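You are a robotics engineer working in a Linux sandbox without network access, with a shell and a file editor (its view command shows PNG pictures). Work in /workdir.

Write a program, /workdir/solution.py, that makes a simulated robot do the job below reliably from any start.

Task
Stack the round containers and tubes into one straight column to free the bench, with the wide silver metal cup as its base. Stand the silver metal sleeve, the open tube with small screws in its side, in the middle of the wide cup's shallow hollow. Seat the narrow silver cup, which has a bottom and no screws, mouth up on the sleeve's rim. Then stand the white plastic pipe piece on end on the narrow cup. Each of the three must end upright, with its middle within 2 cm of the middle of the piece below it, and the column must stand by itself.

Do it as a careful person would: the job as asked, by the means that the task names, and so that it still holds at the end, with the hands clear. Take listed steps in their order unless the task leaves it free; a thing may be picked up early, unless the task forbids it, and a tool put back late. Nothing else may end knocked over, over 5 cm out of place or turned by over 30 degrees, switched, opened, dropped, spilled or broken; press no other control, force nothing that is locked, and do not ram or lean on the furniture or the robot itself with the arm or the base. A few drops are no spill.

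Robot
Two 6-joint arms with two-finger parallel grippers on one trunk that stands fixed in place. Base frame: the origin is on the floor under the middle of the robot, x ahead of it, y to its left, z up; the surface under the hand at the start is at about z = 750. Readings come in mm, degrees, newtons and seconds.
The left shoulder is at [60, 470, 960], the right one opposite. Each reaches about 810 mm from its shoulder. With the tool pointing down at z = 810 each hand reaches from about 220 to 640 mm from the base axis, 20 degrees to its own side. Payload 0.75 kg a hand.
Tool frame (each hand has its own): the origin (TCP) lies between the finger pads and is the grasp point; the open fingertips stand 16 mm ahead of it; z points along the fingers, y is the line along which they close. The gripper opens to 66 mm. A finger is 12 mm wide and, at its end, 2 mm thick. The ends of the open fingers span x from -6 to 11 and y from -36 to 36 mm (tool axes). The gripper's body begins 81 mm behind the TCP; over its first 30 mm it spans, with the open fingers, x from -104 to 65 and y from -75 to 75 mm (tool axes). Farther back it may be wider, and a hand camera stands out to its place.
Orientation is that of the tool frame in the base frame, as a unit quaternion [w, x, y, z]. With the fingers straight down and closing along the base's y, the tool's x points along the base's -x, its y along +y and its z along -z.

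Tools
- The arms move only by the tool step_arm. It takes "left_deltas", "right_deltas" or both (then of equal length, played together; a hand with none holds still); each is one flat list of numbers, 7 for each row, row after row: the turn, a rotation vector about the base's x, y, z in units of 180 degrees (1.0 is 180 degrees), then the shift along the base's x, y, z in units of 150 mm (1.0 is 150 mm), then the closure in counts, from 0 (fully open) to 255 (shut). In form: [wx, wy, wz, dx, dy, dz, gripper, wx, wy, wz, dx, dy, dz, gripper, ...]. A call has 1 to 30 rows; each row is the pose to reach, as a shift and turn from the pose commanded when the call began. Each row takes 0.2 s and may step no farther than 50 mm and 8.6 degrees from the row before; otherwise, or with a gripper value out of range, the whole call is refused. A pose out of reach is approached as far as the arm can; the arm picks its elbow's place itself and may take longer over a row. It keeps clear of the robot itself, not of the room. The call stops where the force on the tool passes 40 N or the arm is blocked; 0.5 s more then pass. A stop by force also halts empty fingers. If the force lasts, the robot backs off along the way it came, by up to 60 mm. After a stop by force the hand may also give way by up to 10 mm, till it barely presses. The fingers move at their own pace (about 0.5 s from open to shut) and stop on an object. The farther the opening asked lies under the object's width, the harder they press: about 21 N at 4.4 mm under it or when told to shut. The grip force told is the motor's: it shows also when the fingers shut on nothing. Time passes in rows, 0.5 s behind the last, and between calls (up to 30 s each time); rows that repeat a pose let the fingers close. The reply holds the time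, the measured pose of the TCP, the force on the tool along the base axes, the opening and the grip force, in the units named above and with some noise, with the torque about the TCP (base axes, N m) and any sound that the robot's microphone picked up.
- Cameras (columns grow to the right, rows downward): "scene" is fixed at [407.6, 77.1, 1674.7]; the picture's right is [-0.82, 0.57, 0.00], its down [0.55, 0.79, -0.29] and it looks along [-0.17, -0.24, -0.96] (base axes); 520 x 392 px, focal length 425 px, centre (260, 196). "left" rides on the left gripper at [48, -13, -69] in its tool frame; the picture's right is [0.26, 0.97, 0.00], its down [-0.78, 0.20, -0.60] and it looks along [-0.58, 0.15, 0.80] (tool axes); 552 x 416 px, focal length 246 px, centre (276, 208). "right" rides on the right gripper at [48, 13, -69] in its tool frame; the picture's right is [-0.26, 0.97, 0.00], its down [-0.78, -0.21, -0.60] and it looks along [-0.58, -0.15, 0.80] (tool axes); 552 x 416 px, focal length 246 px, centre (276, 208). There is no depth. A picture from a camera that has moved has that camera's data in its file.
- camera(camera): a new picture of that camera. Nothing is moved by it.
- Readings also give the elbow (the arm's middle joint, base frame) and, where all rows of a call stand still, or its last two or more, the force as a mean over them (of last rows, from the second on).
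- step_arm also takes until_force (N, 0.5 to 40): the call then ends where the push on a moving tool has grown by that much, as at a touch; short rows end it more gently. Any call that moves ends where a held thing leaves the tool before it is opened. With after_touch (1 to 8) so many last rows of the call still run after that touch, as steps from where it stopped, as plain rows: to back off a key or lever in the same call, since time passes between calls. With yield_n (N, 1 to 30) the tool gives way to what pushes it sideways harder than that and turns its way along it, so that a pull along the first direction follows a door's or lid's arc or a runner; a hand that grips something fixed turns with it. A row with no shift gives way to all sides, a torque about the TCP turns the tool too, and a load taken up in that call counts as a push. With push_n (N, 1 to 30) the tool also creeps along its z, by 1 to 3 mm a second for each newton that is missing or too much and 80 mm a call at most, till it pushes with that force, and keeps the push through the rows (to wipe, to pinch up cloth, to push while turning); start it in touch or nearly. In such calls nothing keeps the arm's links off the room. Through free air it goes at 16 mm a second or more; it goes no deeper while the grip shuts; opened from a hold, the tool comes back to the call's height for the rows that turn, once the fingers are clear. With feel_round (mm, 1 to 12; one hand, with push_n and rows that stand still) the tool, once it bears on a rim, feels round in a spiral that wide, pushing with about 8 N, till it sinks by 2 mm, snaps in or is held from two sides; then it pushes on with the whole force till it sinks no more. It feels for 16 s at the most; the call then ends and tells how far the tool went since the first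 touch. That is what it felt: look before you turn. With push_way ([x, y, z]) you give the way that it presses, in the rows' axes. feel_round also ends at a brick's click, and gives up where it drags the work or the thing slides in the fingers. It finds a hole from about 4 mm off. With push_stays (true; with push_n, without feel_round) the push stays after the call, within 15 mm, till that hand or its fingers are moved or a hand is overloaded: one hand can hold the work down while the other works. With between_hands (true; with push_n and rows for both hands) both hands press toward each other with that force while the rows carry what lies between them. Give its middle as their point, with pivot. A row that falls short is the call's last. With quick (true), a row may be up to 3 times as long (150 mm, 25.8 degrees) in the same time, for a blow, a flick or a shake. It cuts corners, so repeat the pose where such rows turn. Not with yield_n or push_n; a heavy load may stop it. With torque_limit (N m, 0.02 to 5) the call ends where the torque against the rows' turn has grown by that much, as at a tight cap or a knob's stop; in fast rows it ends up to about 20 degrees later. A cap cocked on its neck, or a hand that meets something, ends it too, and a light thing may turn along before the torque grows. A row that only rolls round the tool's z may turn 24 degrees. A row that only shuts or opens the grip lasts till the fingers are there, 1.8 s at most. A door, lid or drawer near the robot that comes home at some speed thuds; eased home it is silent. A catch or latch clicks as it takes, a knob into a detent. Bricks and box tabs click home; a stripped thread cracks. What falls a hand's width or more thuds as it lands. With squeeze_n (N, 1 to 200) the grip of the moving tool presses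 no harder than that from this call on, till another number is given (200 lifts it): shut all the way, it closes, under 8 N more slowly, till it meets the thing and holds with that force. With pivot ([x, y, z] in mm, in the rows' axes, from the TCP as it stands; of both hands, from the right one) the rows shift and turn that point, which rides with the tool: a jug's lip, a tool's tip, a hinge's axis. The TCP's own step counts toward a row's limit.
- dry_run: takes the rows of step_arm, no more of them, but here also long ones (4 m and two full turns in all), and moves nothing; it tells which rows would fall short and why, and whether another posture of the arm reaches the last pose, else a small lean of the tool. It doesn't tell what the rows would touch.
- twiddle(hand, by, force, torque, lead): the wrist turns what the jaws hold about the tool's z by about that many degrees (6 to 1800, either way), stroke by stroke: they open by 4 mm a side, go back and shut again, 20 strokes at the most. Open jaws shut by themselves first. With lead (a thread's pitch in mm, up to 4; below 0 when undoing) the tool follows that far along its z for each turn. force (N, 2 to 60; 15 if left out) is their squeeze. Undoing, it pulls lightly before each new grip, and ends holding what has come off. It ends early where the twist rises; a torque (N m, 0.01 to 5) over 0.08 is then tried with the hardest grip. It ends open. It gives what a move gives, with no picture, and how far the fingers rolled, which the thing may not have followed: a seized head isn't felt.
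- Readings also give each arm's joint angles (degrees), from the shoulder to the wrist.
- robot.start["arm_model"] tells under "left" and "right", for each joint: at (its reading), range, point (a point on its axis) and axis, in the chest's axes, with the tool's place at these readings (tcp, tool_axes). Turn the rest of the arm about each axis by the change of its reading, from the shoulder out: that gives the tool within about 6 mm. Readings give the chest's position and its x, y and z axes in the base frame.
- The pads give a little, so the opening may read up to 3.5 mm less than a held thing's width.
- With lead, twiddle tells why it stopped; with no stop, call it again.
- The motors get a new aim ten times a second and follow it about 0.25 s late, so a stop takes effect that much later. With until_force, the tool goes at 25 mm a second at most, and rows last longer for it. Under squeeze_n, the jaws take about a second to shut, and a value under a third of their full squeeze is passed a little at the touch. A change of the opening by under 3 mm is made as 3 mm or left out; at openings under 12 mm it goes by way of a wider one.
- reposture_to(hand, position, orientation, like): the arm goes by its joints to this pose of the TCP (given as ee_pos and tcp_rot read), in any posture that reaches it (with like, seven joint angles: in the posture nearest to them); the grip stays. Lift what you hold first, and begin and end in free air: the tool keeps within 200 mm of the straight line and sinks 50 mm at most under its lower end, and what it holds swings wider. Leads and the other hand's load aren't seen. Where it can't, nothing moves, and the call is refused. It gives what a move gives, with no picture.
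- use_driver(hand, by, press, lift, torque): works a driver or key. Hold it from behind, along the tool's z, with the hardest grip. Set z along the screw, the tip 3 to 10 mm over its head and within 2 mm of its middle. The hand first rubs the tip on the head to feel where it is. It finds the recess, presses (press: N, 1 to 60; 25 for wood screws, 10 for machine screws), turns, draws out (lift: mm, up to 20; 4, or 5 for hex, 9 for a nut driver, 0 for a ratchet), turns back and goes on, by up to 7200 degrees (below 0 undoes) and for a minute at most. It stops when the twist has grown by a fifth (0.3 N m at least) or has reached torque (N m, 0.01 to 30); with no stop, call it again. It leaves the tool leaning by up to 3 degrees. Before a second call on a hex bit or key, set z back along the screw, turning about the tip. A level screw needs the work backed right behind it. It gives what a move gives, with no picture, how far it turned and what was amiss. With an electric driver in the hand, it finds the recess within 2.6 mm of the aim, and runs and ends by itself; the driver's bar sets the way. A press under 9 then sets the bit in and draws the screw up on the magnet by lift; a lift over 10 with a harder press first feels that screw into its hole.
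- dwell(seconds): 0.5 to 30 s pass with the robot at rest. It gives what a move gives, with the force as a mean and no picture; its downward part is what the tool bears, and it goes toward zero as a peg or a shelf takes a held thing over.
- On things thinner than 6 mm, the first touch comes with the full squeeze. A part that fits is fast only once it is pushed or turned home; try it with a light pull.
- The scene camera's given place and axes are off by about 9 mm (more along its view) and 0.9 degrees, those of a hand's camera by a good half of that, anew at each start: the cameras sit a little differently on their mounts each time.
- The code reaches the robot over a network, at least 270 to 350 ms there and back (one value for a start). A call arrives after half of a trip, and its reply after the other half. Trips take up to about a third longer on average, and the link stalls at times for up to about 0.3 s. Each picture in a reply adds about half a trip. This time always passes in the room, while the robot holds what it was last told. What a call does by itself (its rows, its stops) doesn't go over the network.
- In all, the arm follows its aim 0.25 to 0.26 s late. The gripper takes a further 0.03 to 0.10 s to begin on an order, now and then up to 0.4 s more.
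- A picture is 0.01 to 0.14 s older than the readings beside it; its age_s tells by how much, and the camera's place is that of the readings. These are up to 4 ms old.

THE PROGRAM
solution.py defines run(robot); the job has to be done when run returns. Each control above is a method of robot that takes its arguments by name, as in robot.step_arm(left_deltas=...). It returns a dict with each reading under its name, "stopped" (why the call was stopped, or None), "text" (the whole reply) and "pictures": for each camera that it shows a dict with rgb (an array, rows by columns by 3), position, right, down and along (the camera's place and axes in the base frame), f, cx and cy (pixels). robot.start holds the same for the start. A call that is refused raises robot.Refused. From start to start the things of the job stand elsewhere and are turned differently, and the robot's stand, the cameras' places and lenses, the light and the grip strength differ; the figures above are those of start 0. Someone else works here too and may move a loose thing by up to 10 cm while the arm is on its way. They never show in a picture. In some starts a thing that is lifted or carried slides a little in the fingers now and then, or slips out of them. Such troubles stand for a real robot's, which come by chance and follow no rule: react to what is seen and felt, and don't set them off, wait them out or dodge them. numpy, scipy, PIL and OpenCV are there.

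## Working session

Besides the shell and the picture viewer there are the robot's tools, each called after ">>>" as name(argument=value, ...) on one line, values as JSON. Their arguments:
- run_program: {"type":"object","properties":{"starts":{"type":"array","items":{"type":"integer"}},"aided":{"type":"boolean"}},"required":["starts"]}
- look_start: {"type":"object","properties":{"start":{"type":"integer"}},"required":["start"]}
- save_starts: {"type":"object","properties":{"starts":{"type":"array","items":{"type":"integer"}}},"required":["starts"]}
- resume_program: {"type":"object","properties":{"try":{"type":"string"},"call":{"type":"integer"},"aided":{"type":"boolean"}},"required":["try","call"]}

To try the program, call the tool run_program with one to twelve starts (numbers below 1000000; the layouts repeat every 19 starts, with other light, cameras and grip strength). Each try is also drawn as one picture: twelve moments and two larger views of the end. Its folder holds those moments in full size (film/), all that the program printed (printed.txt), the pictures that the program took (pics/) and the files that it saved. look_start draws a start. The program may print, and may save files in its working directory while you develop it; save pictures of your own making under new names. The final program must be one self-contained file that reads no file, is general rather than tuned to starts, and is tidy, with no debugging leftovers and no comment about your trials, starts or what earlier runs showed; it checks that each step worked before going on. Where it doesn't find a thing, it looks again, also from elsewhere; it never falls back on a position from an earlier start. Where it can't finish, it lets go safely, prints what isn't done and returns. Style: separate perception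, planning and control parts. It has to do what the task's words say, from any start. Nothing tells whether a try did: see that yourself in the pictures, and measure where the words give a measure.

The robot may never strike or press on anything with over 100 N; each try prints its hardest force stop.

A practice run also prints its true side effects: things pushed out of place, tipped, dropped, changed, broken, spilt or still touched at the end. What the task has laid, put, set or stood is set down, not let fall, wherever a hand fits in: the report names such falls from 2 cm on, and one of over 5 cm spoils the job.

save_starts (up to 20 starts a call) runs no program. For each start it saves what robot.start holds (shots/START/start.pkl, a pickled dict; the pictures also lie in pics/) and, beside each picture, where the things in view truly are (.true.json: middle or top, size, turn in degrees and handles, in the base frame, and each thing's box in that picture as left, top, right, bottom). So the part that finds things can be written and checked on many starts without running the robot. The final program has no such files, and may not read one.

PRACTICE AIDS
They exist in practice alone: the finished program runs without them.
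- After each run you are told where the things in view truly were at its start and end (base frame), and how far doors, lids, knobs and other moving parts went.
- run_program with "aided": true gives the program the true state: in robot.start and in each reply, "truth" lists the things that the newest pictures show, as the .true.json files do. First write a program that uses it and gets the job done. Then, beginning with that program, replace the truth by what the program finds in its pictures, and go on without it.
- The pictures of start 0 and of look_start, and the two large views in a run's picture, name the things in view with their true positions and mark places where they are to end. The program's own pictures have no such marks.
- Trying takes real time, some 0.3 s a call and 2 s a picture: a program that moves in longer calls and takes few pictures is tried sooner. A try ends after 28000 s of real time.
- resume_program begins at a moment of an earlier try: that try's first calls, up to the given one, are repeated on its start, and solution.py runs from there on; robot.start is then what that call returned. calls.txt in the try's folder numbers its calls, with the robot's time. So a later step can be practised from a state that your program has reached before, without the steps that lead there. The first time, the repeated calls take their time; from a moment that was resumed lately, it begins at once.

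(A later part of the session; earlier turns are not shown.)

```bash
cd /workdir && cat src/b_percept.py
```

```text
# ======================================================================================
# Perception
# ======================================================================================

TIP_Z, TIP_X, TIP_THICKNESS = 16.0, (-1.2, 8.7), 1.8  # a fingertip, in tool axes
FINGER_FRONT = np.array([0.207, 0.427, -1.0])  # how its outline runs back from there
FINGER_BACK = np.array([-0.351, 0.097, -1.0])


class Picture:
    """A camera picture with its edge fields and the pose (right, down, along) it was taken from."""

    def __init__(self, shot, pose):
        self.pose = pose
        self.f = shot["f"]
        self.centre = np.array([shot["cx"], shot["cy"]]) - 0.5
        self.rgb = shot["rgb"].astype(np.float32) + 1
        self.size = np.array(self.rgb.shape[1::-1])
        grey = self.rgb.mean(axis=2)
        self.grey = np.sqrt(grey / np.percentile(grey, 80)).astype(np.float32)
        self.slope, self.grain = edge_slope(self.grey, 0.7)
        self.direction = edge_direction(self.slope, self.grain)
        self.soft_direction = edge_direction(*edge_slope(self.grey, 1.3))
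        self.blocked = np.zeros(grey.shape, np.uint8)

    def local(self, points):
        return (points - self.pose.p) @ self.pose.R

    def project(self, points):
        local = self.local(points)
        return local[..., :2] / np.maximum(local[..., 2:], 1.0) * self.f + self.centre

    def project_edge(self, points, tangents):
        """Pixels of edge points, and the edge's normals there."""
        pixels = self.project(points)
        run = unit(self.project(points + 0.1 * tangents) - pixels + 1e-12)
        return pixels, np.stack([-run[:, 1], run[:, 0]], axis=1)

    def normal_rates(self, points, normals):
        """How far each point moves along its normal, in pixels, for each mm that it is shifted."""
        local = self.local(points)
        depth = np.maximum(local[:, 2:], 1.0)
        rates = np.hstack([normals, -(normals * local[:, :2]).sum(1, keepdims=True) / depth])
        return (rates * self.f / depth) @ self.pose.R.T

    def shows(self, pixels):
        inside = ((pixels > 3) & (pixels < self.size - 4)).all(axis=-1)
        return inside & (lookup(self.blocked, pixels) == 0)

    def block_fingers(self, tool, width):
        for side in (-1, 1):
            front, back = finger_corners(width, side)
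            outline = np.array([front + 55 * FINGER_FRONT * [1, side, 1], front, front - [0, side * TIP_THICKNESS, 0],
                                back, back + 70 * FINGER_BACK * [1, side, 1], [0, side * 150, -50]])
            corners = np.clip(self.project(tool.apply(outline)), -5000, 5000)
            cv2.fillPoly(self.blocked, [np.round(corners).astype(np.int32)], 1)
        self.blocked = cv2.dilate(self.blocked, np.ones((7, 7), np.uint8))

    def nearest_edges(self, pixels, normals, rising, reach):
        """Offset along each normal to the best edge within `reach`, and how clear that edge is (0 to 1)."""
        steps = np.arange(-reach - 0.25, reach + 0.3, 0.25)
        slopes = (sample(self.slope, pixels[:, None] + steps[:, None] * normals[:, None]) * normals[:, None]).sum(-1)
        slopes = np.where(rising[:, None], slopes, np.abs(slopes))
        before, middle, after = slopes[:, :-2], slopes[:, 1:-1], slopes[:, 2:]
        clarity = np.where((middle > before) & (middle >= after) & (middle > 0),
                           middle ** 2 / (middle ** 2 + self.grain ** 2), 0)
        best = (clarity * np.exp(-0.25 * (steps[1:-1] / reach) ** 2)).argmax(axis=1)
        a, b, c, clear = (v[np.arange(len(pixels)), best] for v in (before, middle, after, clarity))
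        vertex = np.clip(0.5 * (c - a) / np.maximum(2 * b - a - c, 1e-9), -0.5, 0.5)
        return steps[best + 1] + 0.25 * vertex, clear


def sample(image, pixels):
    grid = np.clip(pixels, -10, 2000).astype(np.float32).reshape(pixels.shape[0], -1, 2)
    values = cv2.remap(image, grid, None, cv2.INTER_CUBIC, borderMode=cv2.BORDER_REPLICATE)
    return values.reshape(pixels.shape[:-1] + image.shape[2:])


def lookup(image, pixels):
    columns = np.clip(pixels[..., 0] + 0.5, 0, image.shape[1] - 1).astype(int)
    rows = np.clip(pixels[..., 1] + 0.5, 0, image.shape[0] - 1).astype(int)
    return image[rows, columns]


def edge_slope(grey, blur):
    """The brightness gradient, and the size under which it is mostly grain."""
    smooth = cv2.GaussianBlur(grey, (0, 0), blur)
    slope = np.dstack(np.gradient(smooth)[::-1]).astype(np.float32)
    return slope, 2.0 * float(np.median(np.linalg.norm(slope, axis=2))) + 0.004 / blur


def edge_direction(slope, grain):
    return slope / np.sqrt((slope ** 2).sum(-1, keepdims=True) + grain ** 2)


def agreement(directions, normals, rising):
    """1 where a clear edge runs as expected, about 0 on plain or cluttered ground."""
    along = (directions * normals).sum(-1)
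    return np.where(rising, along * np.abs(along), 2 * along ** 2 - (directions ** 2).sum(-1))


# ---- the camera's place on its hand, from the fingertips that it sees ----

def finger_corners(width, side):
    return (np.array([TIP_X[1], side * (width / 2 + TIP_THICKNESS), TIP_Z]),
            np.array([TIP_X[0], side * width / 2, TIP_Z]))


def finger_outline(width):
    """Points and tangents along both fingertips, in tool axes; the normals point off the fingers."""
    points, tangents = [], []
    for side in (-1, 1):
        front, back = finger_corners(width, side)
        for start, run, lengths, sense in ((front, FINGER_FRONT * [1, side, 1], np.linspace(2, 22, 16), -side),
                                           (back, np.array([1.0, 0, 0]), np.linspace(1.5, 8.4, 12), -side),
                                           (back, FINGER_BACK * [1, side, 1], np.linspace(2, 26, 16), side)):
            points.append(start + lengths[:, None] * run)
            tangents.append(np.tile(sense * run, (len(lengths), 1)))
    return np.vstack(points), np.vstack(tangents)


def fit_mount(shot, mount, width):
    """The camera's pose in tool axes, starting from `mount`, and how well the fingertips match it."""
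    picture = Picture(shot, mount)
    points, tangents = finger_outline(width)
    rising = np.ones(len(points), bool)
    _, normals = picture.project_edge(points, tangents)
    grid = np.meshgrid(np.arange(-14, 14.1), np.arange(-14, 14.1), np.arange(-28, 28.1, 2))
    shifts = np.stack(grid, -1).reshape(-1, 3) @ mount.R.T
    slopes = lookup(edge_slope(picture.grey, 2.5)[0], picture.project(points - shifts[:, None]))
    picture.pose = mount.shifted(shifts[np.minimum((slopes * normals).sum(-1), 0.05).sum(1).argmax()])
    for reach in (5.0, 3.0, 2.0, 1.5, 1.5):
        pixels, normals = picture.project_edge(points, tangents)
        offsets, clarity = picture.nearest_edges(pixels, normals, rising, reach)
        rates = picture.normal_rates(points, normals)
        rates = np.hstack([rates, np.cross(points - picture.pose.p, rates)])
        weights = clarity / (1 + (2 * offsets / reach) ** 2) / 0.6 ** 2
        prior = np.array([1e-3] * 3 + [(0.4 * DEG) ** -2] * 3)
        drift = np.r_[np.zeros(3), turn_between(mount.R, picture.pose.R)]
        step = -np.linalg.solve((rates.T * weights) @ rates + np.diag(prior),
                                rates.T @ (weights * offsets) + prior * drift)
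        picture.pose = Pose(turn(step[3:]) @ picture.pose.R, picture.pose.p + step[:3])
    return picture.pose, float(np.mean(clarity * (np.abs(offsets) < 0.7)))


# ---- the pose of a piece whose place is roughly known ----

@dataclass(frozen=True)
class Sighting:
    piece: Piece
    information: np.ndarray  # on (shift of the top, turn of the axis), from this picture alone
    mouth: float             # how well the mouth's edge matches, up to 1
    body: float              # how well the other edges match, up to 1
    seen: float              # the share of the mouth that is in view

    @property
    def score(self):
        return (self.mouth + self.body) / 2

    def noise(self, picture):
        """Covariance of the errors of the top's place and of the lean about x and y."""
        view = self.piece.top - picture.pose.p
        noise = np.linalg.inv(self.information[:5, :5] + np.diag([1e-3] * 3 + [1.0] * 2))
        noise[:3, :3] += (0.15 ** 2 + view @ view * (0.25 / picture.f) ** 2) * np.eye(3) + 0.006 ** 2 * np.outer(view, view)
        noise[3:, 3:] += (0.4 * DEG) ** 2 * np.eye(2)
        return noise


def visible_edges(picture, piece, others=()):
    """Points, tangents and places of the piece's edges that the picture can show."""
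    shape, eye = piece.shape, picture.pose.p - piece.top
    u, v = across(piece.axis)
    height, beside = eye @ piece.axis, np.array([eye @ u, eye @ v])
    angles = np.linspace(0, 2 * np.pi, 72, endpoint=False)
    circle = np.stack([np.cos(angles), np.sin(angles)], axis=1)
    points, tangents, places = [], [], []
    for radius, depth, place in shape.rings:
        if place == "foot":
            shown = circle @ beside > 1.1 * radius
        elif place == "inside":
            exit_point = radius * circle + depth / max(height + depth, 1.0) * (beside - radius * circle)
            shown = (np.linalg.norm(exit_point, axis=1) < shape.bore - 2) & (height > 0)
        else:
            shown = (height > 3) | ((circle @ beside > radius) & (radius >= shape.radius))
        points.append(radius * circle[shown] @ [u, v] - depth * piece.axis)
        tangents.append(circle[shown] @ [v, -u])
        places += [place] * int(shown.sum())
    if np.linalg.norm(beside) > max(1.5 * shape.radius, 0.2 * height):
        depths = np.linspace(8, shape.height - 4, 14)[:, None]
        for side in (-1, 1):
            angle = np.arctan2(beside[1], beside[0]) + side * np.arccos(shape.radius / np.linalg.norm(beside))
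            points.append(shape.radius * (np.cos(angle) * u + np.sin(angle) * v) - depths * piece.axis)
            tangents.append(np.tile(piece.axis, (len(depths), 1)))
            places += ["side"] * len(depths)
    points = piece.top + np.vstack(points)
    shown = picture.shows(picture.project(points)) & (picture.local(points)[:, 2] > 15)
    for other in others:
        shown &= ~other.hides(points, picture.pose.p)
    return points[shown], np.vstack(tangents)[shown], np.array(places, str)[shown]


def align_piece(picture, piece, others, slack):
    """Shift the piece by up to `slack` across and along the view to where its edges match best."""
    points, tangents, places = visible_edges(picture, piece, others)
    if len(points) < 20:
        return piece
    pixels, normals = picture.project_edge(points, tangents)
    local, middle = picture.local(piece.top), picture.project(piece.top)
    scale = picture.f / max(local[2], 30.0)
    reach = min(slack * scale, 45.0)
    steps = np.linspace(-reach, reach, 2 * int(np.ceil(reach / 1.4)) + 1)
    shifts = np.stack(np.meshgrid(steps, steps), -1).reshape(-1, 2)
    zoom = min(slack, 15.0) / np.linalg.norm(local)
    rising = places == "mouth"
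    best = (-np.inf, None, None)
    for factor in 1 + np.linspace(-zoom, zoom, 2 * int(zoom * piece.shape.radius * scale / 1.2 + 0.5) + 3):
        moved = (middle + factor * (pixels - middle)) + shifts[:, None]
        scores = agreement(lookup(picture.soft_direction, moved), normals, rising) @ np.where(rising, 1.0, 0.5)
        if scores.max() > best[0]:
            best = (scores.max(), shifts[scores.argmax()], factor)
    _, shift, factor = best
    return replace(piece, top=picture.pose.apply((local + np.r_[shift * local[2] / picture.f, 0]) / factor))


def fit_piece(picture, guess, others=(), slack=6.0, lean=3 * DEG):
    """Fit the piece's edges near `guess`, whose place is good to `slack` and whose axis to `lean`."""
    piece = align_piece(picture, guess, others, slack)
    prior = np.array([slack ** -2] * 3 + [lean ** -2] * 3)
    for reach in (3.0, 2.5, 2.0, 1.5, 1.25, 1.25):
        points, tangents, places = visible_edges(picture, piece, others)
        if len(points) < 20:
            return None
        pixels, normals = picture.project_edge(points, tangents)
        mouth = places == "mouth"
        offsets, clarity = picture.nearest_edges(pixels, normals, mouth, reach)
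        rates = picture.normal_rates(points, normals)
        rates = np.hstack([rates, np.cross(points - piece.top, rates)])
        weights = np.where(mouth, 1.0, 0.5) * clarity / (1 + (2.5 * offsets / reach) ** 2)
        information = (rates.T * weights) @ rates
        drift = np.r_[piece.top - guess.top, np.cross(guess.axis, piece.axis)]
        step = np.linalg.solve(information + np.diag(prior), rates.T @ (weights * offsets) - prior * drift)
        piece = Piece(piece.shape, piece.top + step[:3], turn(step[3:]) @ piece.axis)
    match = agreement(sample(picture.direction, pixels + offsets[:, None] * normals), normals, mouth)
    match = np.maximum(match, 0) * (clarity > 0) * np.exp(-(offsets / 1.1) ** 4)
    return Sighting(piece, information, float(match[mouth].sum() / max(mouth.sum(), 1)),
                    float(match[~mouth].sum() / max((~mouth).sum(), 1)), float(mouth.sum() / 72))


# ---- finding the pieces without knowing where they are ----

def ring_spots(picture, radii, level, count):
    """Places on the plane z = `level` where a ring, dark within, of one of these radii may lie."""
    cell = 1.5
    xs, ys = (np.arange(low, high, cell) for low, high in BENCH_AREA)
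    plane = np.stack(np.meshgrid(xs, ys, [level]), -1)[:, :, 0]
    pixels = picture.project(plane)
    shown = picture.shows(pixels) & (picture.local(plane)[..., 2] > 20)
    slope = edge_slope(sample(picture.grey, pixels), 1.0)[0] * shown[..., None]
    field = edge_direction(slope, 0.02).astype(np.float32)
    votes = np.zeros(shown.shape, np.float32)
    for radius in radii:
        half = int(radius / cell) + 3
        dx, dy = np.meshgrid(*[np.arange(-half, half + 1) * cell] * 2)
        distance = np.hypot(dx, dy) + 1e-6
        ring = np.exp(-0.5 * ((distance - radius) / 1.0) ** 2)
        ring /= ring.sum() * distance
        votes = np.maximum(votes, cv2.filter2D(field[..., 0], -1, ring * dx, borderType=cv2.BORDER_CONSTANT)
                           + cv2.filter2D(field[..., 1], -1, ring * dy, borderType=cv2.BORDER_CONSTANT))
    peaks = (votes >= cv2.dilate(votes, np.ones((21, 21), np.uint8))) & (votes > 0.3)
    return plane[peaks][np.argsort(-votes[peaks])[:count]]


def shades(picture, piece):
    """Log colours of the piece's rim, its inside and its outer wall, against the bench round it."""
    shape = piece.shape
    u, v = across(piece.axis)
    angles = np.linspace(0, 2 * np.pi, 48, endpoint=False)[:, None]
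    circle = np.cos(angles) * u + np.sin(angles) * v

    def colours(points):
        pixels = picture.project(points)
        pixels = pixels[picture.shows(pixels)]
        return np.log(lookup(picture.rgb, pixels)) if len(pixels) else np.full((1, 3), np.nan)

    around = np.vstack([piece.foot + (shape.radius + gap) * circle for gap in (15, 30, 45)])
    bench = colours(around[~piece.hides(around, picture.pose.p)])
    bench = np.median(bench[bench.sum(1) >= np.median(bench.sum(1))], axis=0) if np.isfinite(bench).all() else bench[0]
    rim = colours(piece.top + (shape.bore + shape.radius) / 2 * circle)
    inside = colours(np.vstack([piece.top + share * shape.bore * circle for share in (0.3, 0.55, 0.8)]))
    return rim - bench, inside - bench


def screw_evidence(picture, sleeve, others):
    """For each heading of the screws' line, in steps of 3 degrees, how much the picture speaks for it."""
    headings = np.arange(0, 360, 3) * DEG
    out = np.stack([np.cos(headings), np.sin(headings), 0 * headings], axis=1)[:, None]
    points = sleeve.top - SCREW_DEPTH * UP + np.linspace(sleeve.shape.radius + 4, SCREW_REACH - 1, 8)[:, None] * out
    flat = points.reshape(-1, 3)
    pixels, normals = picture.project_edge(flat, np.broadcast_to(out, points.shape).reshape(-1, 3))
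    shown = picture.shows(pixels)
    for piece in (sleeve, *others):
        shown &= ~piece.hides(flat, picture.pose.p)
    steps = np.linspace(-3, 3, 9)[:, None] * picture.f / np.linalg.norm(sleeve.top - picture.pose.p)
    slopes = (sample(picture.slope, pixels[:, None] + steps * normals[:, None]) * normals[:, None]).sum(-1)
    ridge = np.maximum(np.minimum(slopes.max(axis=1), -slopes.min(axis=1)), 0)
    evidence = ((ridge / (ridge + 2 * picture.grain) - 0.25) * shown).reshape(2, 60, -1)
    return evidence.sum(axis=(0, 2))


def likeness(picture, sighting):
    """How much a fitted piece looks like its kind: by its edges, and by the shades of its rim and inside."""
    rim, inside = shades(picture, sighting.piece)
    bright, dark = np.median(rim.mean(axis=1)), -np.median(inside.mean(axis=1))
    blue = np.median(inside[:, 2] - inside[:, 0])
    if not np.isfinite([bright, dark, blue]).all():
        return sighting.score - 0.2
    white = np.clip((bright - 0.18) / 0.15, -1, 1)
    cup = np.clip((0.8 - dark) / 0.3, -1, 1) / 2 + np.clip((blue - 0.055) / 0.05, -1, 1) / 2
    cue = {PIPE: white, SLEEVE: min(-white, -cup), NARROW_CUP: min(-white, cup), WIDE_CUP: 0.5}
    return sighting.score + 0.12 * cue[sighting.piece.shape]


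def identify(picture, levels, slack, lean):
    """A sighting for each of the shapes that the picture shows upright with its top at the level given for it."""
    options = []
    for shape, level in levels.items():
        for spot in ring_spots(picture, shape.bore * np.array([0.93, 1.0, 1.07]), level, 5):
            sighting = fit_piece(picture, Piece(shape, spot, UP), (), slack, lean)
            if sighting and sighting.seen > 0.55 and sighting.mouth > 0.6 and sighting.score > 0.58:
                misfit = (sighting.piece.top[2] - level) / (slack + 0.02 * np.linalg.norm(spot - picture.pose.p))
                options.append((likeness(picture, sighting) - 0.1 * misfit ** 2, sighting))
    found = {}
    for merit, sighting in sorted(options, key=lambda option: -option[0]):
        place = picture.project(sighting.piece.top)
        size = picture.f * sighting.piece.shape.radius / picture.local(sighting.piece.top)[2]
        taken = any(np.linalg.norm(picture.project(other.piece.top) - place) < size for other in found.values())
        if merit > 0.6 and not taken and sighting.piece.shape not in found:
            found[sighting.piece.shape] = sighting
    return found
```

```bash
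cd /workdir && cat src/c_estimate.py src/d_plan.py
```

```text
# ======================================================================================
# Estimation
# ======================================================================================

TIP = np.array([3.7, 0.0, TIP_Z])  # midway between the fingertips, in tool axes


class Chain:
    """The kinematics of one arm's six joints."""

    def __init__(self, model, chest):
        self.moving = [index for index, (low, high) in enumerate(model["range"]) if high > low]
        self.home = np.radians(model["at"])[self.moving]
        self.limits = np.radians(model["range"])[self.moving]
        self.home_points = chest.apply(np.array(model["point"])[self.moving])
        self.home_axes = unit(np.array(model["axis"])[self.moving]) @ chest.R.T
        self.home_tool = chest @ Pose(orthonormal(model["tool_axes"]), np.array(model["tcp"]))
        self.shoulder, elbow, self.home_wrist = self.home_points[[1, 2, 4]]
        self.wrist = self.home_tool.inverse().apply(self.home_wrist)  # in tool axes
        self.span = np.linalg.norm(elbow - self.shoulder) + np.linalg.norm(self.home_wrist - elbow)

    def frames(self, joints):
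        """The tool's pose, and a point and the axis of each joint."""
        link, points, axes = Pose(np.eye(3), np.zeros(3)), [], []
        for point, axis, angle in zip(self.home_points, self.home_axes, joints - self.home):
            points.append(link.apply(point))
            axes.append(link.R @ axis)
            rotation = turn(angle * axis)
            link = link @ Pose(rotation, point - rotation @ point)
        return link @ self.home_tool, np.array(points), np.array(axes)

    def tool(self, joints):
        return self.frames(joints)[0]

    def solve(self, goal, joints):
        """The joint angles near `joints` that put the tool at `goal`, or None."""
        scale = np.array([1.0] * 3 + [200.0] * 3)
        for _ in range(40):
            tool, points, axes = self.frames(joints)
            error = scale * np.r_[goal.p - tool.p, turn_between(tool.R, goal.R)]
            if np.abs(error).max() < 0.01:
                return joints
            rates = scale * np.hstack([np.cross(axes, tool.p - points), axes])
            step = np.linalg.solve(rates @ rates.T + np.eye(6), rates @ error)
            joints = joints + step * min(1.0, 0.4 / np.abs(step).max())
        return None


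class Estimate:
    """A Kalman filter over the errors of the joint readings, the turn of the hand cameras on their
    mounts, the height of the bench and the places of the standing pieces."""

    JOINT_ERROR = np.array([1.2, 1.5, 1.5, 2.5, 2.5, 2.5]) * DEG
    JOINT_DRIFT = 0.12 * DEG  # how much these errors change in a move of 100 mm
    BENCH = 18

    def __init__(self, chains):
        self.chains = chains
        self.mounts = {}
        self.levels = {}  # for each piece whose place is known, the height of its top over the bench
        self.last_seen_from = {}
        self.state = np.zeros(27)
        self.state[self.BENCH] = BENCH_Z
        self.covariance = np.diag(np.r_[np.tile(np.r_[self.JOINT_ERROR, [0.35 * DEG] * 3], 2), 2.0, np.ones(8)] ** 2)

    @staticmethod
    def hand_slots(hand):
        return 9 * HANDS.index(hand) + np.arange(9)

    @staticmethod
    def piece_slots(shape):
        return 19 + 2 * COLUMN.index(shape) + np.arange(2)

    @property
    def bench(self):
        return self.state[self.BENCH]

    def joint_errors(self, hand):
        return self.state[self.hand_slots(hand)[:6]]

    def tool(self, hand, joints):
        return self.chains[hand].tool(joints + self.joint_errors(hand))

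    def mount(self, hand):
        rotation = turn(self.state[self.hand_slots(hand)[6:]])
        return Pose(rotation, TIP - rotation @ TIP) @ self.mounts[hand]

    def camera(self, hand, joints):
        return self.tool(hand, joints) @ self.mount(hand)

    def piece(self, shape):
        if shape not in self.levels:
            return None
        return Piece(shape, np.r_[self.state[self.piece_slots(shape)], self.bench + self.levels[shape]], UP)

    def pieces(self, but=None):
        return [self.piece(shape) for shape in self.levels if shape is not but]

    def put(self, shape, place, level, spread):
        """Take the piece to stand within about `spread` of `place`, whatever was known of it."""
        slots = self.piece_slots(shape)
        self.levels[shape] = level
        self.state[slots] = place[:2]
        self.covariance[slots, :] = self.covariance[:, slots] = 0
        self.covariance[slots, slots] = spread ** 2

    def forget(self, shape):
        self.levels.pop(shape, None)

    def note_move(self, hand, joints):
        travel = np.linalg.norm(joints - self.last_seen_from.get(hand, joints)) * 400
        self.last_seen_from[hand] = joints
        slots = self.hand_slots(hand)[:6]
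        self.covariance[slots, slots] += self.JOINT_DRIFT ** 2 * min(travel / 100 + 0.03, 2.0) / 4

    def rates(self, hand, joints, shape):
        """How the piece's top and lean, as this hand's camera sees them, change with the state."""
        tool, points, axes = self.chains[hand].frames(joints + self.joint_errors(hand))
        points, axes = np.vstack([points, np.tile(tool.apply(TIP), (3, 1))]), np.vstack([axes, tool.R.T])
        rates = np.zeros((5, len(self.state)))
        rates[:, self.hand_slots(hand)] = -np.hstack([np.cross(axes, self.piece(shape).top - points), axes[:, :2]]).T
        rates[[0, 1, 2], [*self.piece_slots(shape), self.BENCH]] = 1
        return rates

    def doubt(self, hand, joints, shape):
        """How far off, and how much leaning, the piece may appear to this hand's camera."""
        rates = self.rates(hand, joints, shape)
        spread = np.sqrt(np.diag(rates @ self.covariance @ rates.T))
        return 2.5 * spread[:3].max(), 2.5 * spread[3:].max()

    def absorb(self, hand, joints, picture, sighting, limit=25.0):
        """Learn from a sighting, unless it is too far from what is expected."""
        shape = sighting.piece.shape
        noise = sighting.noise(picture)
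        in_camera = sighting.piece.moved(picture.pose.inverse())
        before = self.state.copy()
        for _ in range(3):
            seen = in_camera.moved(self.camera(hand, joints))
            rates = self.rates(hand, joints, shape)
            error = np.r_[seen.top - self.piece(shape).top, np.cross(UP, seen.axis)[:2]] + rates @ (self.state - before)
            weight = np.linalg.inv(rates @ self.covariance @ rates.T + noise)
            gain = self.covariance @ rates.T @ weight
            self.state = before + gain @ error
        self.last = (error, error @ weight @ error)  # DEV
        if error @ weight @ error > limit:
            self.state = before
            return False
        self.covariance -= gain @ rates @ self.covariance
        self.covariance = (self.covariance + self.covariance.T) / 2
        return True


# ======================================================================================
# Planning
# ======================================================================================

GRIP_DEPTH = 23.0   # of the fingertips under a piece's top
STAND_OFF = 85.0    # along the fingers, for the first close look at a piece
CARRY_GAP = 14.0    # between a carried piece and what it passes over


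def hand_pose(point, heading, tilt):
    """The pose with the fingertips at `point`, the fingers leaning by `tilt` to point toward `heading`."""
    rotation = turn(heading * UP) @ turn([0, -tilt, 0]) @ np.diag([-1.0, 1.0, -1.0])
    return Pose(rotation, point - rotation @ TIP)


def backed_off(pose, distance):
    return pose.shifted(-distance * pose.R[:, 2])


def raised_to(pose, level):
    return pose.shifted(max(level - pose.apply(TIP)[2], 0) * UP)


def bearing(chain, point):
    return float(np.arctan2(*(point - chain.shoulder)[1::-1]))


def hand_outline(camera):
    """Points on the open hand, in tool axes."""
    fingers = [(x + lean * back, side * (y + flare * back), TIP_Z - back)
               for back in range(0, 81, 16) for x, lean in ((-6, -0.2), (11, 0.2)) for side in (-1, 1)
               for y, flare in ((33, 0.1), (36, 0.42))]
    body = [(x, y, z) for x in np.linspace(-104, 65, 8) for y in np.linspace(-75, 75, 7) for z in (-81, -111)]
    wrist = [(x, y, z) for x in (-50, 0, 50) for y in (-50, 0, 50) for z in (-150, -200, -240)]
    lens = camera + [(x, y, z) for x in (-18, 18) for y in (-22, 0, 22) for z in (-20, 5)]
    return np.vstack([fingers, body, wrist, lens])


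class Planner:
    def __init__(self, estimate):
        self.estimate = estimate

    def joints_for(self, hand, pose, near=None):
        """The joint readings at which the tool truly is at `pose`, or None."""
        chain, errors = self.estimate.chains[hand], self.estimate.joint_errors(hand)
        if np.linalg.norm(pose.apply(chain.wrist) - chain.shoulder) > 0.99 * chain.span:
            return None
        joints = chain.solve(pose, chain.home if near is None else near + errors)
        return None if joints is None else joints - errors

    def strain(self, hand, poses, obstacles):
        """How awkward these poses are: near the arm's limits or near other pieces; infinite if one is impossible."""
        chain = self.estimate.chains[hand]
        outline = hand_outline(self.estimate.mount(hand).p)
        stretch = max(np.linalg.norm(pose.apply(chain.wrist) - chain.shoulder) for pose in poses) / chain.span
        room = min([piece.distance(pose.apply(outline)).min() for pose in poses for piece in obstacles], default=99)
        room = min(room, min(pose.apply(outline)[:, 2].min() for pose in poses) - self.estimate.bench + 10)
        if stretch > 0.985 or room < 3:
            return np.inf
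        joints, bend = None, np.inf
        for pose in poses:
            joints = self.joints_for(hand, pose, joints)
            if joints is None or abs(joints[3]) > 100 * DEG or np.abs(joints[:, None] - chain.limits).min() < 6 * DEG \
                    or (joints < chain.limits[:, 0]).any() or (joints > chain.limits[:, 1]).any():
                return np.inf
            bend = min(bend, joints[4])
        if bend < 12 * DEG:
            return np.inf
        return (max(stretch - 0.93, 0) / 0.03) ** 2 + (max(30 - room, 0) / 10) ** 2 + (max(30 - bend / DEG, 0) / 10) ** 2

    def best_heading(self, hand, point, tilt, level, obstacles, screws=None):
        """The cost and heading of the best way to hold the fingertips at `point` and to rise from there to `level`."""
        best = (np.inf, None)
        straight = bearing(self.estimate.chains[hand], point)
        for swing in sorted(np.arange(-100, 101, 10) * DEG, key=abs):
            heading = straight + swing
            cost = (swing / (50 * DEG)) ** 2 + 0.5 * (heading / (90 * DEG)) ** 2
            if screws is not None:
                off_screws = np.arcsin(abs(np.cos(heading - screws)))  # of the line along which the fingers close
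                cost += np.inf if off_screws < 33 * DEG else (max(55 * DEG - off_screws, 0) / (20 * DEG)) ** 2
            if cost < best[0]:
                pose = hand_pose(point, heading, tilt)
                back = backed_off(pose, STAND_OFF)
                cost += self.strain(hand, [pose, pose.toward(back, 0.5), back, raised_to(pose, level)], obstacles)
                best = min(best, (cost, heading), key=lambda option: option[0])
        return best

    def transfer(self, piece, seat, screws=None):
        """The best way to take `piece` and to stand it with its foot at `seat`."""
        others = self.estimate.pieces(but=piece.shape)
        grip = piece.shape.height - GRIP_DEPTH
        level = max(other.top[2] for other in others) + CARRY_GAP + grip
        best = (np.inf, None)
        for tilt in sorted(np.arange(5, 51, 5) * DEG, key=lambda tilt: abs(tilt - 16 * DEG)):
            for hand in HANDS:
                cost = ((tilt - 16 * DEG) / (14 * DEG)) ** 2
                if cost >= best[0]:
                    continue
                pick_cost, pick = self.best_heading(hand, piece.foot + grip * UP, tilt, level, others, screws)
                if cost + pick_cost >= best[0]:
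                    continue
                beside = [other for other in others if np.linalg.norm((other.top - seat)[:2]) > 25]
                place_cost, place = self.best_heading(hand, seat + grip * UP, tilt, level, beside)
                if cost + pick_cost + place_cost < best[0]:
                    best = (cost + pick_cost + place_cost, Transfer(hand, tilt, pick, place, level))
        self.cost = best[0]  # DEV
        if best[1] is None:
            raise Trouble(f"no hand can take the {piece.shape.name} and reach the column with it")
        return best[1]


@dataclass(frozen=True)
class Transfer:
    hand: str
    tilt: float
    pick_heading: float
    place_heading: float
    level: float  # of the fingertips on the way

    def pick_pose(self, piece):
        return hand_pose(piece.top - GRIP_DEPTH * UP, self.pick_heading, self.tilt)

    def place_pose(self, held, seat):
        """The pose that stands `held`, given in tool axes, upright with its foot at `seat`."""
        rotation = hand_pose(seat, self.place_heading, self.tilt).R
        axis = rotation @ held.axis
        rotation = turn(np.cross(axis, UP) / np.sinc(angle_between(axis, UP) / np.pi)) @ rotation
        return Pose(rotation, seat - rotation @ held.foot)
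```

```bash
cd /workdir && cat src/e_arm.py src/f_job.py dev/harness.py
```

```text
# ======================================================================================
# Control
# ======================================================================================

def read_tool(reply, hand):
    w, x, y, z = reply[f"{hand}_tcp_rot"]
    return Pose(Rotation.from_quat([x, y, z, w]).as_matrix(), np.array(reply[f"{hand}_ee_pos"]))


def read_camera(shot):
    return Pose(orthonormal([shot["right"], shot["down"], shot["along"]]), np.array(shot["position"], float))


class Arm:
    """Moves one hand to true poses.  A joint only starts once its aim leads it by its friction band, so the
    lead of each joint is tracked and is swung over wherever that joint has to turn back."""

    BAND = np.array([0.14, 0.3, 0.42, 0.16, 0.24, 0.21]) * DEG
    SHOULDER_BAND, SHOULDER_SAG = 0.0019 * DEG, 0.0035 * DEG  # for each mm that the wrist reaches out
    STILL = np.array([0.02, 0.025, 0.025, 0.06, 0.06, 0.15]) * DEG

    def __init__(self, robot, hand, planner):
        self.robot, self.hand, self.planner, self.estimate = robot, hand, planner, planner.estimate
        self.chain = self.estimate.chains[hand]
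        self.lead = np.zeros(6)
        self.closure = 0
        self.note(robot.start)
        shot = robot.start["pictures"][hand]
        self.read_mount = read_tool(robot.start, hand).inverse() @ read_camera(shot)

    @property
    def pose(self):
        return self.estimate.tool(self.hand, self.joints)

    def note(self, reply):
        angles = np.radians(reply[f"{self.hand}_joint angles"])[self.chain.moving]
        self.joints = self.refined(read_tool(reply, self.hand), angles)
        self.width = reply[f"{self.hand}_grip_width"]

    def refined(self, tool, angles):
        joints = self.chain.solve(tool, angles)
        return angles if joints is None or np.abs(joints - angles).max() > 3 * DEG else joints

    def picture(self):
        shot = self.robot.camera(camera=self.hand)["pictures"][self.hand]
        read = self.chain.tool(self.joints)
        self.joints = self.refined(read.shifted(shot["position"] - read.apply(self.read_mount.p)), self.joints)
        self.estimate.note_move(self.hand, self.joints)
        picture = Picture(shot, self.estimate.camera(self.hand, self.joints))
        picture.block_fingers(self.pose, self.width)
        return picture

    def band_and_sag(self, joints):
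        reach = np.linalg.norm((self.chain.tool(joints).apply(self.chain.wrist) - self.chain.shoulder)[:2])
        shoulder = np.eye(6)[1] * reach
        return self.BAND + self.SHOULDER_BAND * shoulder, self.SHOULDER_SAG * shoulder

    def aim(self, joints, lead):
        band, sag = self.band_and_sag(joints)
        return self.chain.tool(joints - sag + lead * band)

    def send(self, start, aims, **options):
        """Run the aims as rows, each given from `start`; tells why the robot stopped, if it did."""
        rows, previous = [], start
        for aim in aims:
            count = int(max(np.linalg.norm(aim.p - previous.p) / 45,
                            np.linalg.norm(turn_between(previous.R, aim.R)) / (8 * DEG))) + 1
            rows += [previous.toward(aim, (index + 1) / count) for index in range(count)]
            previous = aim
        for first in range(0, len(rows), 30):
            deltas = [[*turn_between(start.R, row.R) / np.pi, *(row.p - start.p) / 150] for row in rows[first:first + 30]]
            flat = [value for delta in deltas for value in (*map(float, delta), self.closure)]
            reply = self.robot.step_arm(**{f"{self.hand}_deltas": flat}, **options)
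            self.note(reply)
            if reply["stopped"]:
                return reply["stopped"]
            start = rows[first:first + 30][-1]
        return None

    def go(self, *goals, speed=150.0, swing=1.0):
        """Move along straight lines through the goals.  `swing` is the share of a lead's swing that is made."""
        pose, joints, lead = self.pose, self.joints, self.lead
        first, start, aims, turned = joints, self.aim(joints, lead), [], np.zeros(6)
        for goal in goals:
            length = max(np.linalg.norm(goal.p - pose.p), 250 * np.linalg.norm(turn_between(pose.R, goal.R)))
            count = int(np.ceil(1.4 * length / (0.2 * speed)))
            driven = joints
            for share in np.linspace(0, 1, count + 1)[1:]:
                joints = self.planner.joints_for(self.hand, pose.toward(goal, share * share * (3 - 2 * share)), joints)
                if joints is None:
                    raise Trouble(f"the {self.hand} hand cannot reach that far")
                moves = np.abs(joints - driven) > self.STILL
                turned = np.where(moves, np.sign(joints - driven), turned)
                lead = np.where(moves, lead + swing * (turned - lead), lead)
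                driven = np.where(moves, joints, driven)
                aims.append(self.aim(joints, lead))
            pose = goal
        stopped = self.send(start, aims + aims[-1:])
        if stopped:
            self.lead = np.zeros(6)
            raise Trouble(f"the {self.hand} arm was stopped: {stopped}")
        self.lead = np.clip(lead + (joints - self.joints) / self.band_and_sag(joints)[0], -1, 1)
        followed = (turned != 0) & (np.abs(self.joints - first) > 3 * self.STILL)
        self.lead[followed] = turned[followed]

    def settle(self, goal, sideways=0.6, vertical=1.5, tries=5):
        """Correct the pose until it is within these distances of the goal."""
        for _ in range(tries):
            error = self.pose.apply(TIP) - goal.apply(TIP)
            self.trace(goal)  # DEV
            if np.linalg.norm(error[:2]) < sideways and abs(error[2]) < vertical:
                return True
            self.go(goal, speed=40.0, swing=0.85)
        self.trace(goal)  # DEV
        return False

    def set_fingers(self, closure):
        self.closure = closure
        here = self.pose
        self.send(here, [here] * 3)


class Job:
    def __init__(self, robot):
        self.robot = robot
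        start = robot.start
        chest = Pose(orthonormal(start["chest axes"]), np.array(start["chest position"]))
        self.estimate = Estimate({hand: Chain(start["arm_model"][hand], chest) for hand in HANDS})
        self.planner = Planner(self.estimate)
        self.arms = {hand: Arm(robot, hand, self.planner) for hand in HANDS}
        for hand, arm in self.arms.items():
            self.estimate.mounts[hand] = fit_mount(start["pictures"][hand], arm.read_mount, arm.width)[0]
        self.screws = np.zeros(60)

    def side(self, arm):
        return np.sign(arm.chain.shoulder[1])

    def safe_level(self):
        return max([piece.top[2] for piece in self.estimate.pieces()] + [self.estimate.bench + 150]) + 45

    def travel(self, arm, goal, level=None, **options):
        level = self.safe_level() if level is None else level
        arm.go(raised_to(arm.pose, level), raised_to(goal, level), goal, **options)

    def park(self, arm):
        goal = hand_pose(np.array([250, 400 * self.side(arm), self.estimate.bench + 300]), 0, 0)
        if np.linalg.norm(arm.pose.p - goal.p) > 60:
            self.travel(arm, goal, speed=220)

    def survey(self, arm, y):
        point = np.array([300, y, self.estimate.bench + 270])
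        self.travel(arm, hand_pose(point, -self.side(arm) * 20 * DEG, 0), speed=220)
        picture = arm.picture()
        for shape, sighting in identify(picture, {s: self.estimate.bench + s.height for s in COLUMN}, 25, 5 * DEG).items():
            if self.estimate.piece(shape) is None:
                self.estimate.put(shape, sighting.piece.top, shape.height, 60)
            self.estimate.absorb(arm.hand, arm.joints, picture, sighting)
        return picture

    def observe(self, arm, picture, shape, hiding=()):
        slack, lean = self.estimate.doubt(arm.hand, arm.joints, shape)
        picture.pose = self.estimate.camera(arm.hand, arm.joints)
        others = self.estimate.pieces(but=shape) + list(hiding)
        sighting = fit_piece(picture, self.estimate.piece(shape), others, max(slack, 4), max(lean, 1.5 * DEG))
        good = sighting is not None and sighting.seen > 0.25 and sighting.mouth > 0.55 and sighting.score > 0.5
        return sighting if good and self.estimate.absorb(arm.hand, arm.joints, picture, sighting) else None

    def look_at(self, arm, shape):
        picture = arm.picture()
        sighting = self.observe(arm, picture, shape)
        if sighting is None:
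            self.travel(arm, backed_off(arm.pose, 80))
            picture = arm.picture()
            sighting = identify(picture, {s: self.estimate.bench + s.height for s in COLUMN}, 8, 2 * DEG).get(shape)
            self.screws[:] = 0
            if sighting:
                self.estimate.put(shape, sighting.piece.top, shape.height, 10)
                self.estimate.absorb(arm.hand, arm.joints, picture, sighting)
            raise Trouble(f"the {shape.name} is not where it was")
        if shape is SLEEVE:
            self.screws += screw_evidence(picture, sighting.piece, self.estimate.pieces(but=shape))
        return self.estimate.piece(shape)

    def seat(self, base):
        piece = self.estimate.piece(base)
        return piece.top - (base.floor if base is WIDE_CUP else 0) * UP

    def see_held(self, arm, picture, held):
        tool = picture.pose @ self.estimate.mount(arm.hand).inverse()
        sighting = fit_piece(picture, held.moved(tool), (), 6, 4 * DEG)
        if sighting is None or sighting.score < 0.5:
            raise Trouble("lost")
        return sighting.piece.moved(tool.inverse())

    def side_view(self, arm, picture, held, over, base):
        best = (-np.inf, None)
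        tool = picture.pose @ self.estimate.mount(arm.hand).inverse()
        others = self.estimate.pieces()
        for ahead in (-40, -20, 0, 20):
            for aside in (-80, -60, -40, 40, 60, 80):
                for up in (0, 25):
                    pose = over.shifted(ahead * np.cross(over.R[:, 1], UP) + aside * over.R[:, 1] + up * UP)
                    places = visible_edges(picture, self.estimate.piece(base).moved(tool @ pose.inverse()), [held.moved(tool)])[2]
                    merit = (places == "mouth").sum() + 0.2 * len(places) - 0.25 * np.linalg.norm(pose.p - over.p)
                    if merit > best[0] and self.planner.strain(arm.hand, [pose], others) < np.inf:
                        best = (merit, pose)
        return best[1]

    def transfer(self, shape, base):
        plan = self.planner.transfer(self.estimate.piece(shape), self.seat(base))
        for round_ in range(3):
            arm = self.arms[plan.hand]
            for other in self.arms.values():
                if other is not arm:
                    self.park(other)
            self.travel(arm, backed_off(plan.pick_pose(self.estimate.piece(shape)), STAND_OFF))
            piece = self.look_at(arm, shape)
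            before, plan = plan, self.planner.transfer(piece, self.seat(base), self.screws.argmax() * 3 * DEG if shape is SLEEVE else None)
            print(plan)
            if plan.hand == before.hand and abs(plan.pick_heading - before.pick_heading) < 15 * DEG:
                break
        for gap in (55, 32):
            goal = backed_off(plan.pick_pose(piece), gap)
            arm.go(goal, speed=60)
            arm.settle(goal, 1.5, 3)
            piece = self.look_at(arm, shape)
        goal = plan.pick_pose(piece)
        arm.settle(backed_off(goal, 30))
        arm.go(goal, speed=30)
        arm.settle(goal, 1.2, 2.5, 2)
        held = piece.moved(arm.pose.inverse())
        held = replace(held, top=held.top * [1, 0, 1])
        arm.set_fingers(255)
        print("width", arm.width)
        self.estimate.forget(shape)
        arm.go(raised_to(arm.pose, plan.level), speed=80)
        picture = arm.picture()
        held = self.see_held(arm, picture, held)

        def over():
            return raised_to(plan.place_pose(held, self.seat(base)), plan.level)

        arm.go(self.side_view(arm, picture, held, over(), base), speed=120)
        picture = arm.picture()
        held = self.see_held(arm, picture, held)
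        if self.observe(arm, picture, base, [held.moved(arm.pose)]) is None:
            raise Trouble("base not seen")
        arm.go(over(), speed=60)
        arm.settle(plan.place_pose(held, self.estimate.piece(base).top + 8 * UP), 1.0, 2.0)
        picture = arm.picture()
        held = self.see_held(arm, picture, held)
        self.observe(arm, picture, base, [held.moved(arm.pose)])
        self.set_down(arm, plan, held, shape, base)

    def set_down(self, arm, plan, held, shape, base):
        seat = self.seat(base)
        arm.settle(plan.place_pose(held, seat + 7 * UP), 0.5, 1.5)
        for depth in np.arange(0, 50, 3.0):
            arm.go(plan.place_pose(held, seat - depth * UP), speed=15)
            foot = held.moved(arm.pose).foot - seat
            print("down", depth, foot.round(1), arm.force)
            if foot[2] + depth > 3.5:
                break
        picture = arm.picture()
        held = self.see_held(arm, picture, held)
        placed = held.moved(arm.pose)
        arm.set_fingers(0)
        self.estimate.put(shape, placed.top, placed.top[2] - self.estimate.bench if shape is PIPE else seat[2] + shape.height - self.estimate.bench, 3)
        arm.go(backed_off(arm.pose, 35), speed=40)
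        arm.go(backed_off(arm.pose, 40), speed=80)
        self.look_at(arm, shape)

    def stack(self):
        self.park(self.arms["right"])
        self.survey(self.arms["left"], 100)
        self.park(self.arms["left"])
        self.survey(self.arms["right"], -160)
        for base, shape in zip(COLUMN, COLUMN[1:]):
            for attempt in range(4):
                try:
                    self.transfer(shape, base)
                    break
                except Trouble as t:
                    print(t)
                    for arm in self.arms.values():
                        if arm.closure and arm.width < 20:
                            arm.set_fingers(0)
                            self.estimate.put(shape, arm.pose.p, shape.height, 8)
                    if any(a.closure for a in self.arms.values()) or self.estimate.levels[shape] > 80: raise
        for arm in self.arms.values():
            self.park(arm)


def run(robot):
    Job(robot).stack()


# ---------------------------------------------------------------- development harness
import pickle as _pk, traceback as _tb, time as _time
from PIL import Image as _Im
np.set_printoptions(suppress=True, precision=2, linewidth=200)
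_TN={'metal sleeve':SLEEVE,'wide metal cup':WIDE_CUP,'narrow metal cup':NARROW_CUP,'pipe offcut':PIPE}
class _Spy:
    def __init__(s, r): s.r=r; s.start=r.start; s.Refused=r.Refused; s.log=[('start',{},r.start)]; s.n=0; s.truth={}; s.clock=0; s.tr(r.start)
    def tr(s,o):
        for t in o.get('truth') or []:
            if t['name'] in _TN:
                old=s.truth.get(t['name'])
                if old and np.linalg.norm(np.subtract(old['centre'],t['centre']))>1.8 and t['centre'][2]<800 : print('   TRUTH moved',t['name'],old['centre'],t['centre'],t['tilt'])
                s.truth[t['name']]=t
    def __getattr__(s, n):
        def f(**k):
            o=getattr(s.r,n)(**k); s.n+=1; s.log.append((n,k,o)); s.tr(o); s.clock=o.get('clock',s.clock)
            if o.get('stopped'): print('   STOPPED',o['stopped'])
            for l in o['text'].split('\n'):
                if 'sound' in l or 'thud' in l or 'hear' in l: print('   TEXT',l)
            return o
        return f
_spy=None; _npic=[0]; _pics=[]
def _trace(self, goal):
    print(f'   [{_spy.n}] settle {self.hand[0]} err',self.pose.apply(TIP)-goal.apply(TIP),'lead',self.lead)
Arm.trace=_trace
_note=Arm.note
def _note2(self, reply):
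    _note(self, reply); self.force=np.array(reply[self.hand+'_wrist_force'])
Arm.note=_note2
_picture=Arm.picture
def _picture2(self):
    p=_picture(self); p.number=_spy.n; p.fits=[]; _pics.append(p); p.hand=self.hand; p.tool=self.pose; p.width=self.width; p.pose0=p.pose
    return p
Arm.picture=_picture2
_fit=fit_piece
_quiet=[False]
def fit_piece(picture, guess, others=(), slack=6.0, lean=3*DEG):
    s=_fit(picture, guess, others, slack, lean)
    if not _quiet[0]:
        if s is None: print(f'   [{_spy.n}] fit {guess.shape.name}: none')
        else:
            print(f'   [{_spy.n}] fit {guess.shape.name} d={np.linalg.norm(s.piece.top-picture.pose.p):.0f} slack {slack:.1f} top',s.piece.top,'shift',s.piece.top-guess.top,'lean',s.piece.axis[:2]/DEG,f'm{s.mouth:.2f} b{s.body:.2f} seen{s.seen:.2f}')
            if hasattr(picture,'fits'): picture.fits.append((picture.pose,s.piece,list(others)))
    return s
_identify=identify
def identify(picture,*a,**k):
    _quiet[0]=True
    try: f=_identify(picture,*a,**k)
    finally: _quiet[0]=False
    for s in f.values():
        t=[t for n,t in _spy.truth.items() if _TN[n] is s.piece.shape]
        print(f'   [{_spy.n}] identified',s.piece.shape.name,s.piece.top,f'm{s.mouth:.2f} b{s.body:.2f} seen{s.seen:.2f}',('off',s.piece.middle-t[0]['centre']) if t else '')
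        if hasattr(picture,'fits'): picture.fits.append((picture.pose,s.piece,[]))
    return f
_absorb=Estimate.absorb
def _absorb2(self,hand,joints,picture,sighting,*a,**k):
    ok=_absorb(self,hand,joints,picture,sighting,*a,**k)
    print('      absorb',ok,self.last[0][:3],self.last[0][3:]/DEG,'chi2 %.1f'%self.last[1],'->',self.piece(sighting.piece.shape).top)
    return ok
Estimate.absorb=_absorb2
def _save():
    _pk.dump(_spy.log,open('log.pkl','wb'))
    for p in _pics:
        im=np.clip(255*(p.rgb/np.percentile(p.rgb,98))**.8,0,255).astype(np.uint8)
        for pose,piece,others in p.fits:
            p.pose=pose; P,_,pl=visible_edges(p,piece,others)
            for u,k in zip(p.project(P),pl):
                u=np.round(u).astype(int); im[u[1],u[0]]=(255,0,0) if k=='mouth' else (0,255,0)
        cv2.putText(im,f'{p.number} {p.hand}',(4,14),0,.5,(255,255,0))
        _Im.fromarray(im).save(f'ov_{p.number:03d}.png')
    _pk.dump([dict(n=p.number,hand=p.hand,pose=(p.pose0.R,p.pose0.p),tool=(p.tool.R,p.tool.p),width=p.width) for p in _pics],open('views.pkl','wb'))
_run=run
def run(robot):
    global _spy
    _spy=_Spy(robot); t0=_time.process_time()
    try: _run(_spy)
    except Exception: print(_tb.format_exc())
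    finally:
        print('calls',_spy.n,'clock',_spy.clock,'cpu %.0f'%(_time.process_time()-t0)); _save()
```

```bash
cd /workdir && cat dev/x_pipe.py dev/x_pipe2.py dev/x_noise.py; ls runs; cat dev/mont.py; cat dev/lib.py
```

```text
def _stack(self):
    for attempt in range(4):
        try:
            self.estimate.forget(PIPE)
            self.park(self.arms["right"])
            self.survey(self.arms["left"], 80)
            if self.estimate.piece(PIPE) is None or self.estimate.piece(NARROW_CUP) is None: self.survey(self.arms["left"], 20)
            self.transfer(PIPE, NARROW_CUP)
            break
        except Trouble as t:
            print(t)
            for arm in self.arms.values():
                if arm.closure and arm.width < 20: arm.set_fingers(0)
            if any(a.closure for a in self.arms.values()): raise
Job.stack=_stack

def _stack(self):
    for attempt in range(4):
        try:
            self.estimate.forget(PIPE)
            self.park(self.arms["right"])
            self.survey(self.arms["left"], 80)
            if self.estimate.piece(PIPE) is None or self.estimate.piece(NARROW_CUP) is None: self.survey(self.arms["left"], 20)
            self.transfer(PIPE, NARROW_CUP)
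            break
        except Trouble as t:
            print(t)
            for arm in self.arms.values():
                if arm.closure and arm.width < 20: arm.set_fingers(0)
            if any(a.closure for a in self.arms.values()): raise
Job.stack=_stack

def _tr():
    p=_spy.truth['pipe offcut'];c=_spy.truth['narrow metal cup']
    return np.array(p['centre'])-c['centre']-[0,0,63.5],p['tilt'],c['centre'][:2],c['tilt']
def _raw(arm,d,n=1,hold=1,**k):
    R=[]
    for i in list(range(1,n+1))+[n]*hold: R+=[0,0,0,*(np.array(d)*i/n/150),255]
    arm.note(arm.robot.step_arm(**{arm.hand+'_deltas':[float(x) for x in R]},**k))
def _sd(self, arm, plan, held, shape, base):
    Arm.trace=lambda s,g:None
    # repeatability of longer approaches, in the air
    seat=self.seat(base)
    y=arm.pose.R[:,1]; x=np.cross(y,UP)
    def foot(): 
        f=held.moved(arm.pose).foot-seat; return np.array([f@x,f@y,f[2]])
    for off in (0,0,1.5,3,-1.5,-3,'x1.5','x3','x-1.5','x-3'):
        o=float(off[1:])*x if isinstance(off,str) else off*y
        picture=arm.picture(); _quiet[0]=True; held=self.see_held(arm,picture,held); self.estimate.put(base,self.estimate.piece(base).top,52,2); self.observe(arm,picture,base,[held.moved(arm.pose)]); _quiet[0]=False
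        seat=self.seat(base)
        arm.settle(plan.place_pose(held,seat+o+5*UP),0.6,1.5,8)
        print('X off',off,'above',foot(),_tr())
        for d in (-1,-4,-8):
            arm.go(plan.place_pose(held,seat+o+d*UP),speed=20)
            print('X    d',d,foot(),_tr(),arm.force)
        if off==0 and foot()[2]<-5:
            for s in (3,6,3,0,-3,-6,-3,0):
                arm.go(plan.place_pose(held,seat+s*y-8*UP),speed=20); print('X       side',s,foot(),_tr())
        arm.go(arm.pose.shifted(25*UP),speed=40)
Job.set_down=_sd

def _stack(self):
    self.park(self.arms["right"])
    arm=self.arms['left']; rng=np.random.default_rng(0)
    for pt,hd,tl in (([330,0,990.],-55,15),([470,-40,990.],-45,33)):
        self.travel(arm, hand_pose(np.array(pt),hd*DEG,tl*DEG))
        q0=arm.joints.copy(); band,sag=arm.band_and_sag(q0)
        cmd=[q0-sag+arm.lead*band]
        def send(qs):
            arm.send(arm.chain.tool(cmd[0]),[arm.chain.tool(q) for q in qs]); cmd[0]=qs[-1]
        FOOT=np.array([3.7+52*np.sin(tl*DEG),0,16+52*np.cos(tl*DEG)])
        y=arm.pose.R[:,1]; x=np.cross(y,UP); B=np.array([x,y,UP])
        u=np.array([1,1,1,1,-1,0.])
        for n,A in ((1,0.8),(3,0.8),(6,0.8),(2,1.6)):
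            L=[];F=[]
            for i in range(7):
                tgt=q0+rng.uniform(-.15,.15,6)*DEG*np.abs(u)
                aim=tgt-sag+u*band
                back=aim-u*(2*band+A*DEG)
                pre=aim-u*A*DEG
                send([back,back,back,pre]+[pre+(aim-pre)*(k+1)/n for k in range(n)]+[aim])
                L.append((arm.joints-tgt)/DEG); F.append(B@(arm.chain.tool(arm.joints).apply(FOOT)-arm.chain.tool(tgt).apply(FOOT)))
            print('X',n,A,'err mean',np.mean(L,0),'std',np.std(L,0),'foot mean',np.mean(F,0),'std',np.std(F,0))
            f0=arm.chain.tool(arm.joints).apply(FOOT)
            c=cmd[0]-u*band*[.8,0,.8,.8,.8,0]; send([c,c]); print('X    centred',B@(arm.chain.tool(arm.joints).apply(FOOT)-f0))
            for k in range(3):
                c=c+np.eye(6)[1]*0.35*DEG; send([c,c]); print('X    shoulder',B@(arm.chain.tool(arm.joints).apply(FOOT)-f0))
        arm.lead=np.array([0,1.,0,0,0,0])
Job.stack=_stack
002_start0
003_start8
004_start2
004_start8
005_start1
005_start14
005_start6
005_start9
008_start0
009_start0
010_start4
011_start0
011_start4
012_start4
013_start4
014_start4
015_start4
import sys, glob, numpy as np, cv2
from PIL import Image
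def mont(ims,fn,cols=3,scale=1.0):
    h=max(i.shape[0] for i in ims); w=max(i.shape[1] for i in ims)
    ims=[cv2.copyMakeBorder(np.ascontiguousarray(i),0,h-i.shape[0],0,w-i.shape[1],cv2.BORDER_CONSTANT) for i in ims]
    while len(ims)%cols: ims.append(ims[0]*0)
    m=np.vstack([np.hstack(ims[i:i+cols]) for i in range(0,len(ims),cols)])
    if scale!=1: m=cv2.resize(m,None,fx=scale,fy=scale,interpolation=cv2.INTER_AREA if scale<1 else cv2.INTER_CUBIC)
    Image.fromarray(m).save(fn)
if __name__=='__main__':
    mont([np.array(Image.open(f).convert('RGB')) for f in sys.argv[4:]],sys.argv[1],int(sys.argv[2]),float(sys.argv[3]))
import glob
for _f in sorted(glob.glob('/workdir/src/*.py')): exec(compile(open(_f).read(),_f,'exec'))
import pickle, json, sys
sys.path.insert(0,'/workdir/dev')
from mont import mont
np.set_printoptions(suppress=True,precision=2,linewidth=200)
TN={'metal sleeve':SLEEVE,'wide metal cup':WIDE_CUP,'narrow metal cup':NARROW_CUP,'pipe offcut':PIPE}
def campose(p): return Pose(orthonormal([p['right'],p['down'],p['along']]),np.array(p['position'],float))
def toolpose(d,h):
    q=d[h+'_tcp_rot']; return Pose(Rotation.from_quat([*q[1:],q[0]]).as_matrix(),np.array(d[h+'_ee_pos'],float))
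def draw(pic,pieces,scale=2,im=None):
    if im is None:
        im=np.clip(255*(pic.rgb/np.percentile(pic.rgb,98))**.8,0,255).astype(np.uint8); im[pic.blocked>0,2]=120
        im=cv2.resize(im,None,fx=scale,fy=scale,interpolation=cv2.INTER_CUBIC)
    for p in pieces:
        P,_,pl=visible_edges(pic,p,[o for o in pieces if o is not p and o.shape is not p.shape])
        for u,k in zip(pic.project(P),pl):
            u=np.round((u+.5)*scale-.5).astype(int); im[u[1]:u[1]+1+(scale>2),u[0]:u[0]+1+(scale>2)]=(255,0,0) if k=='mouth' else (0,255,0)
    return im
```

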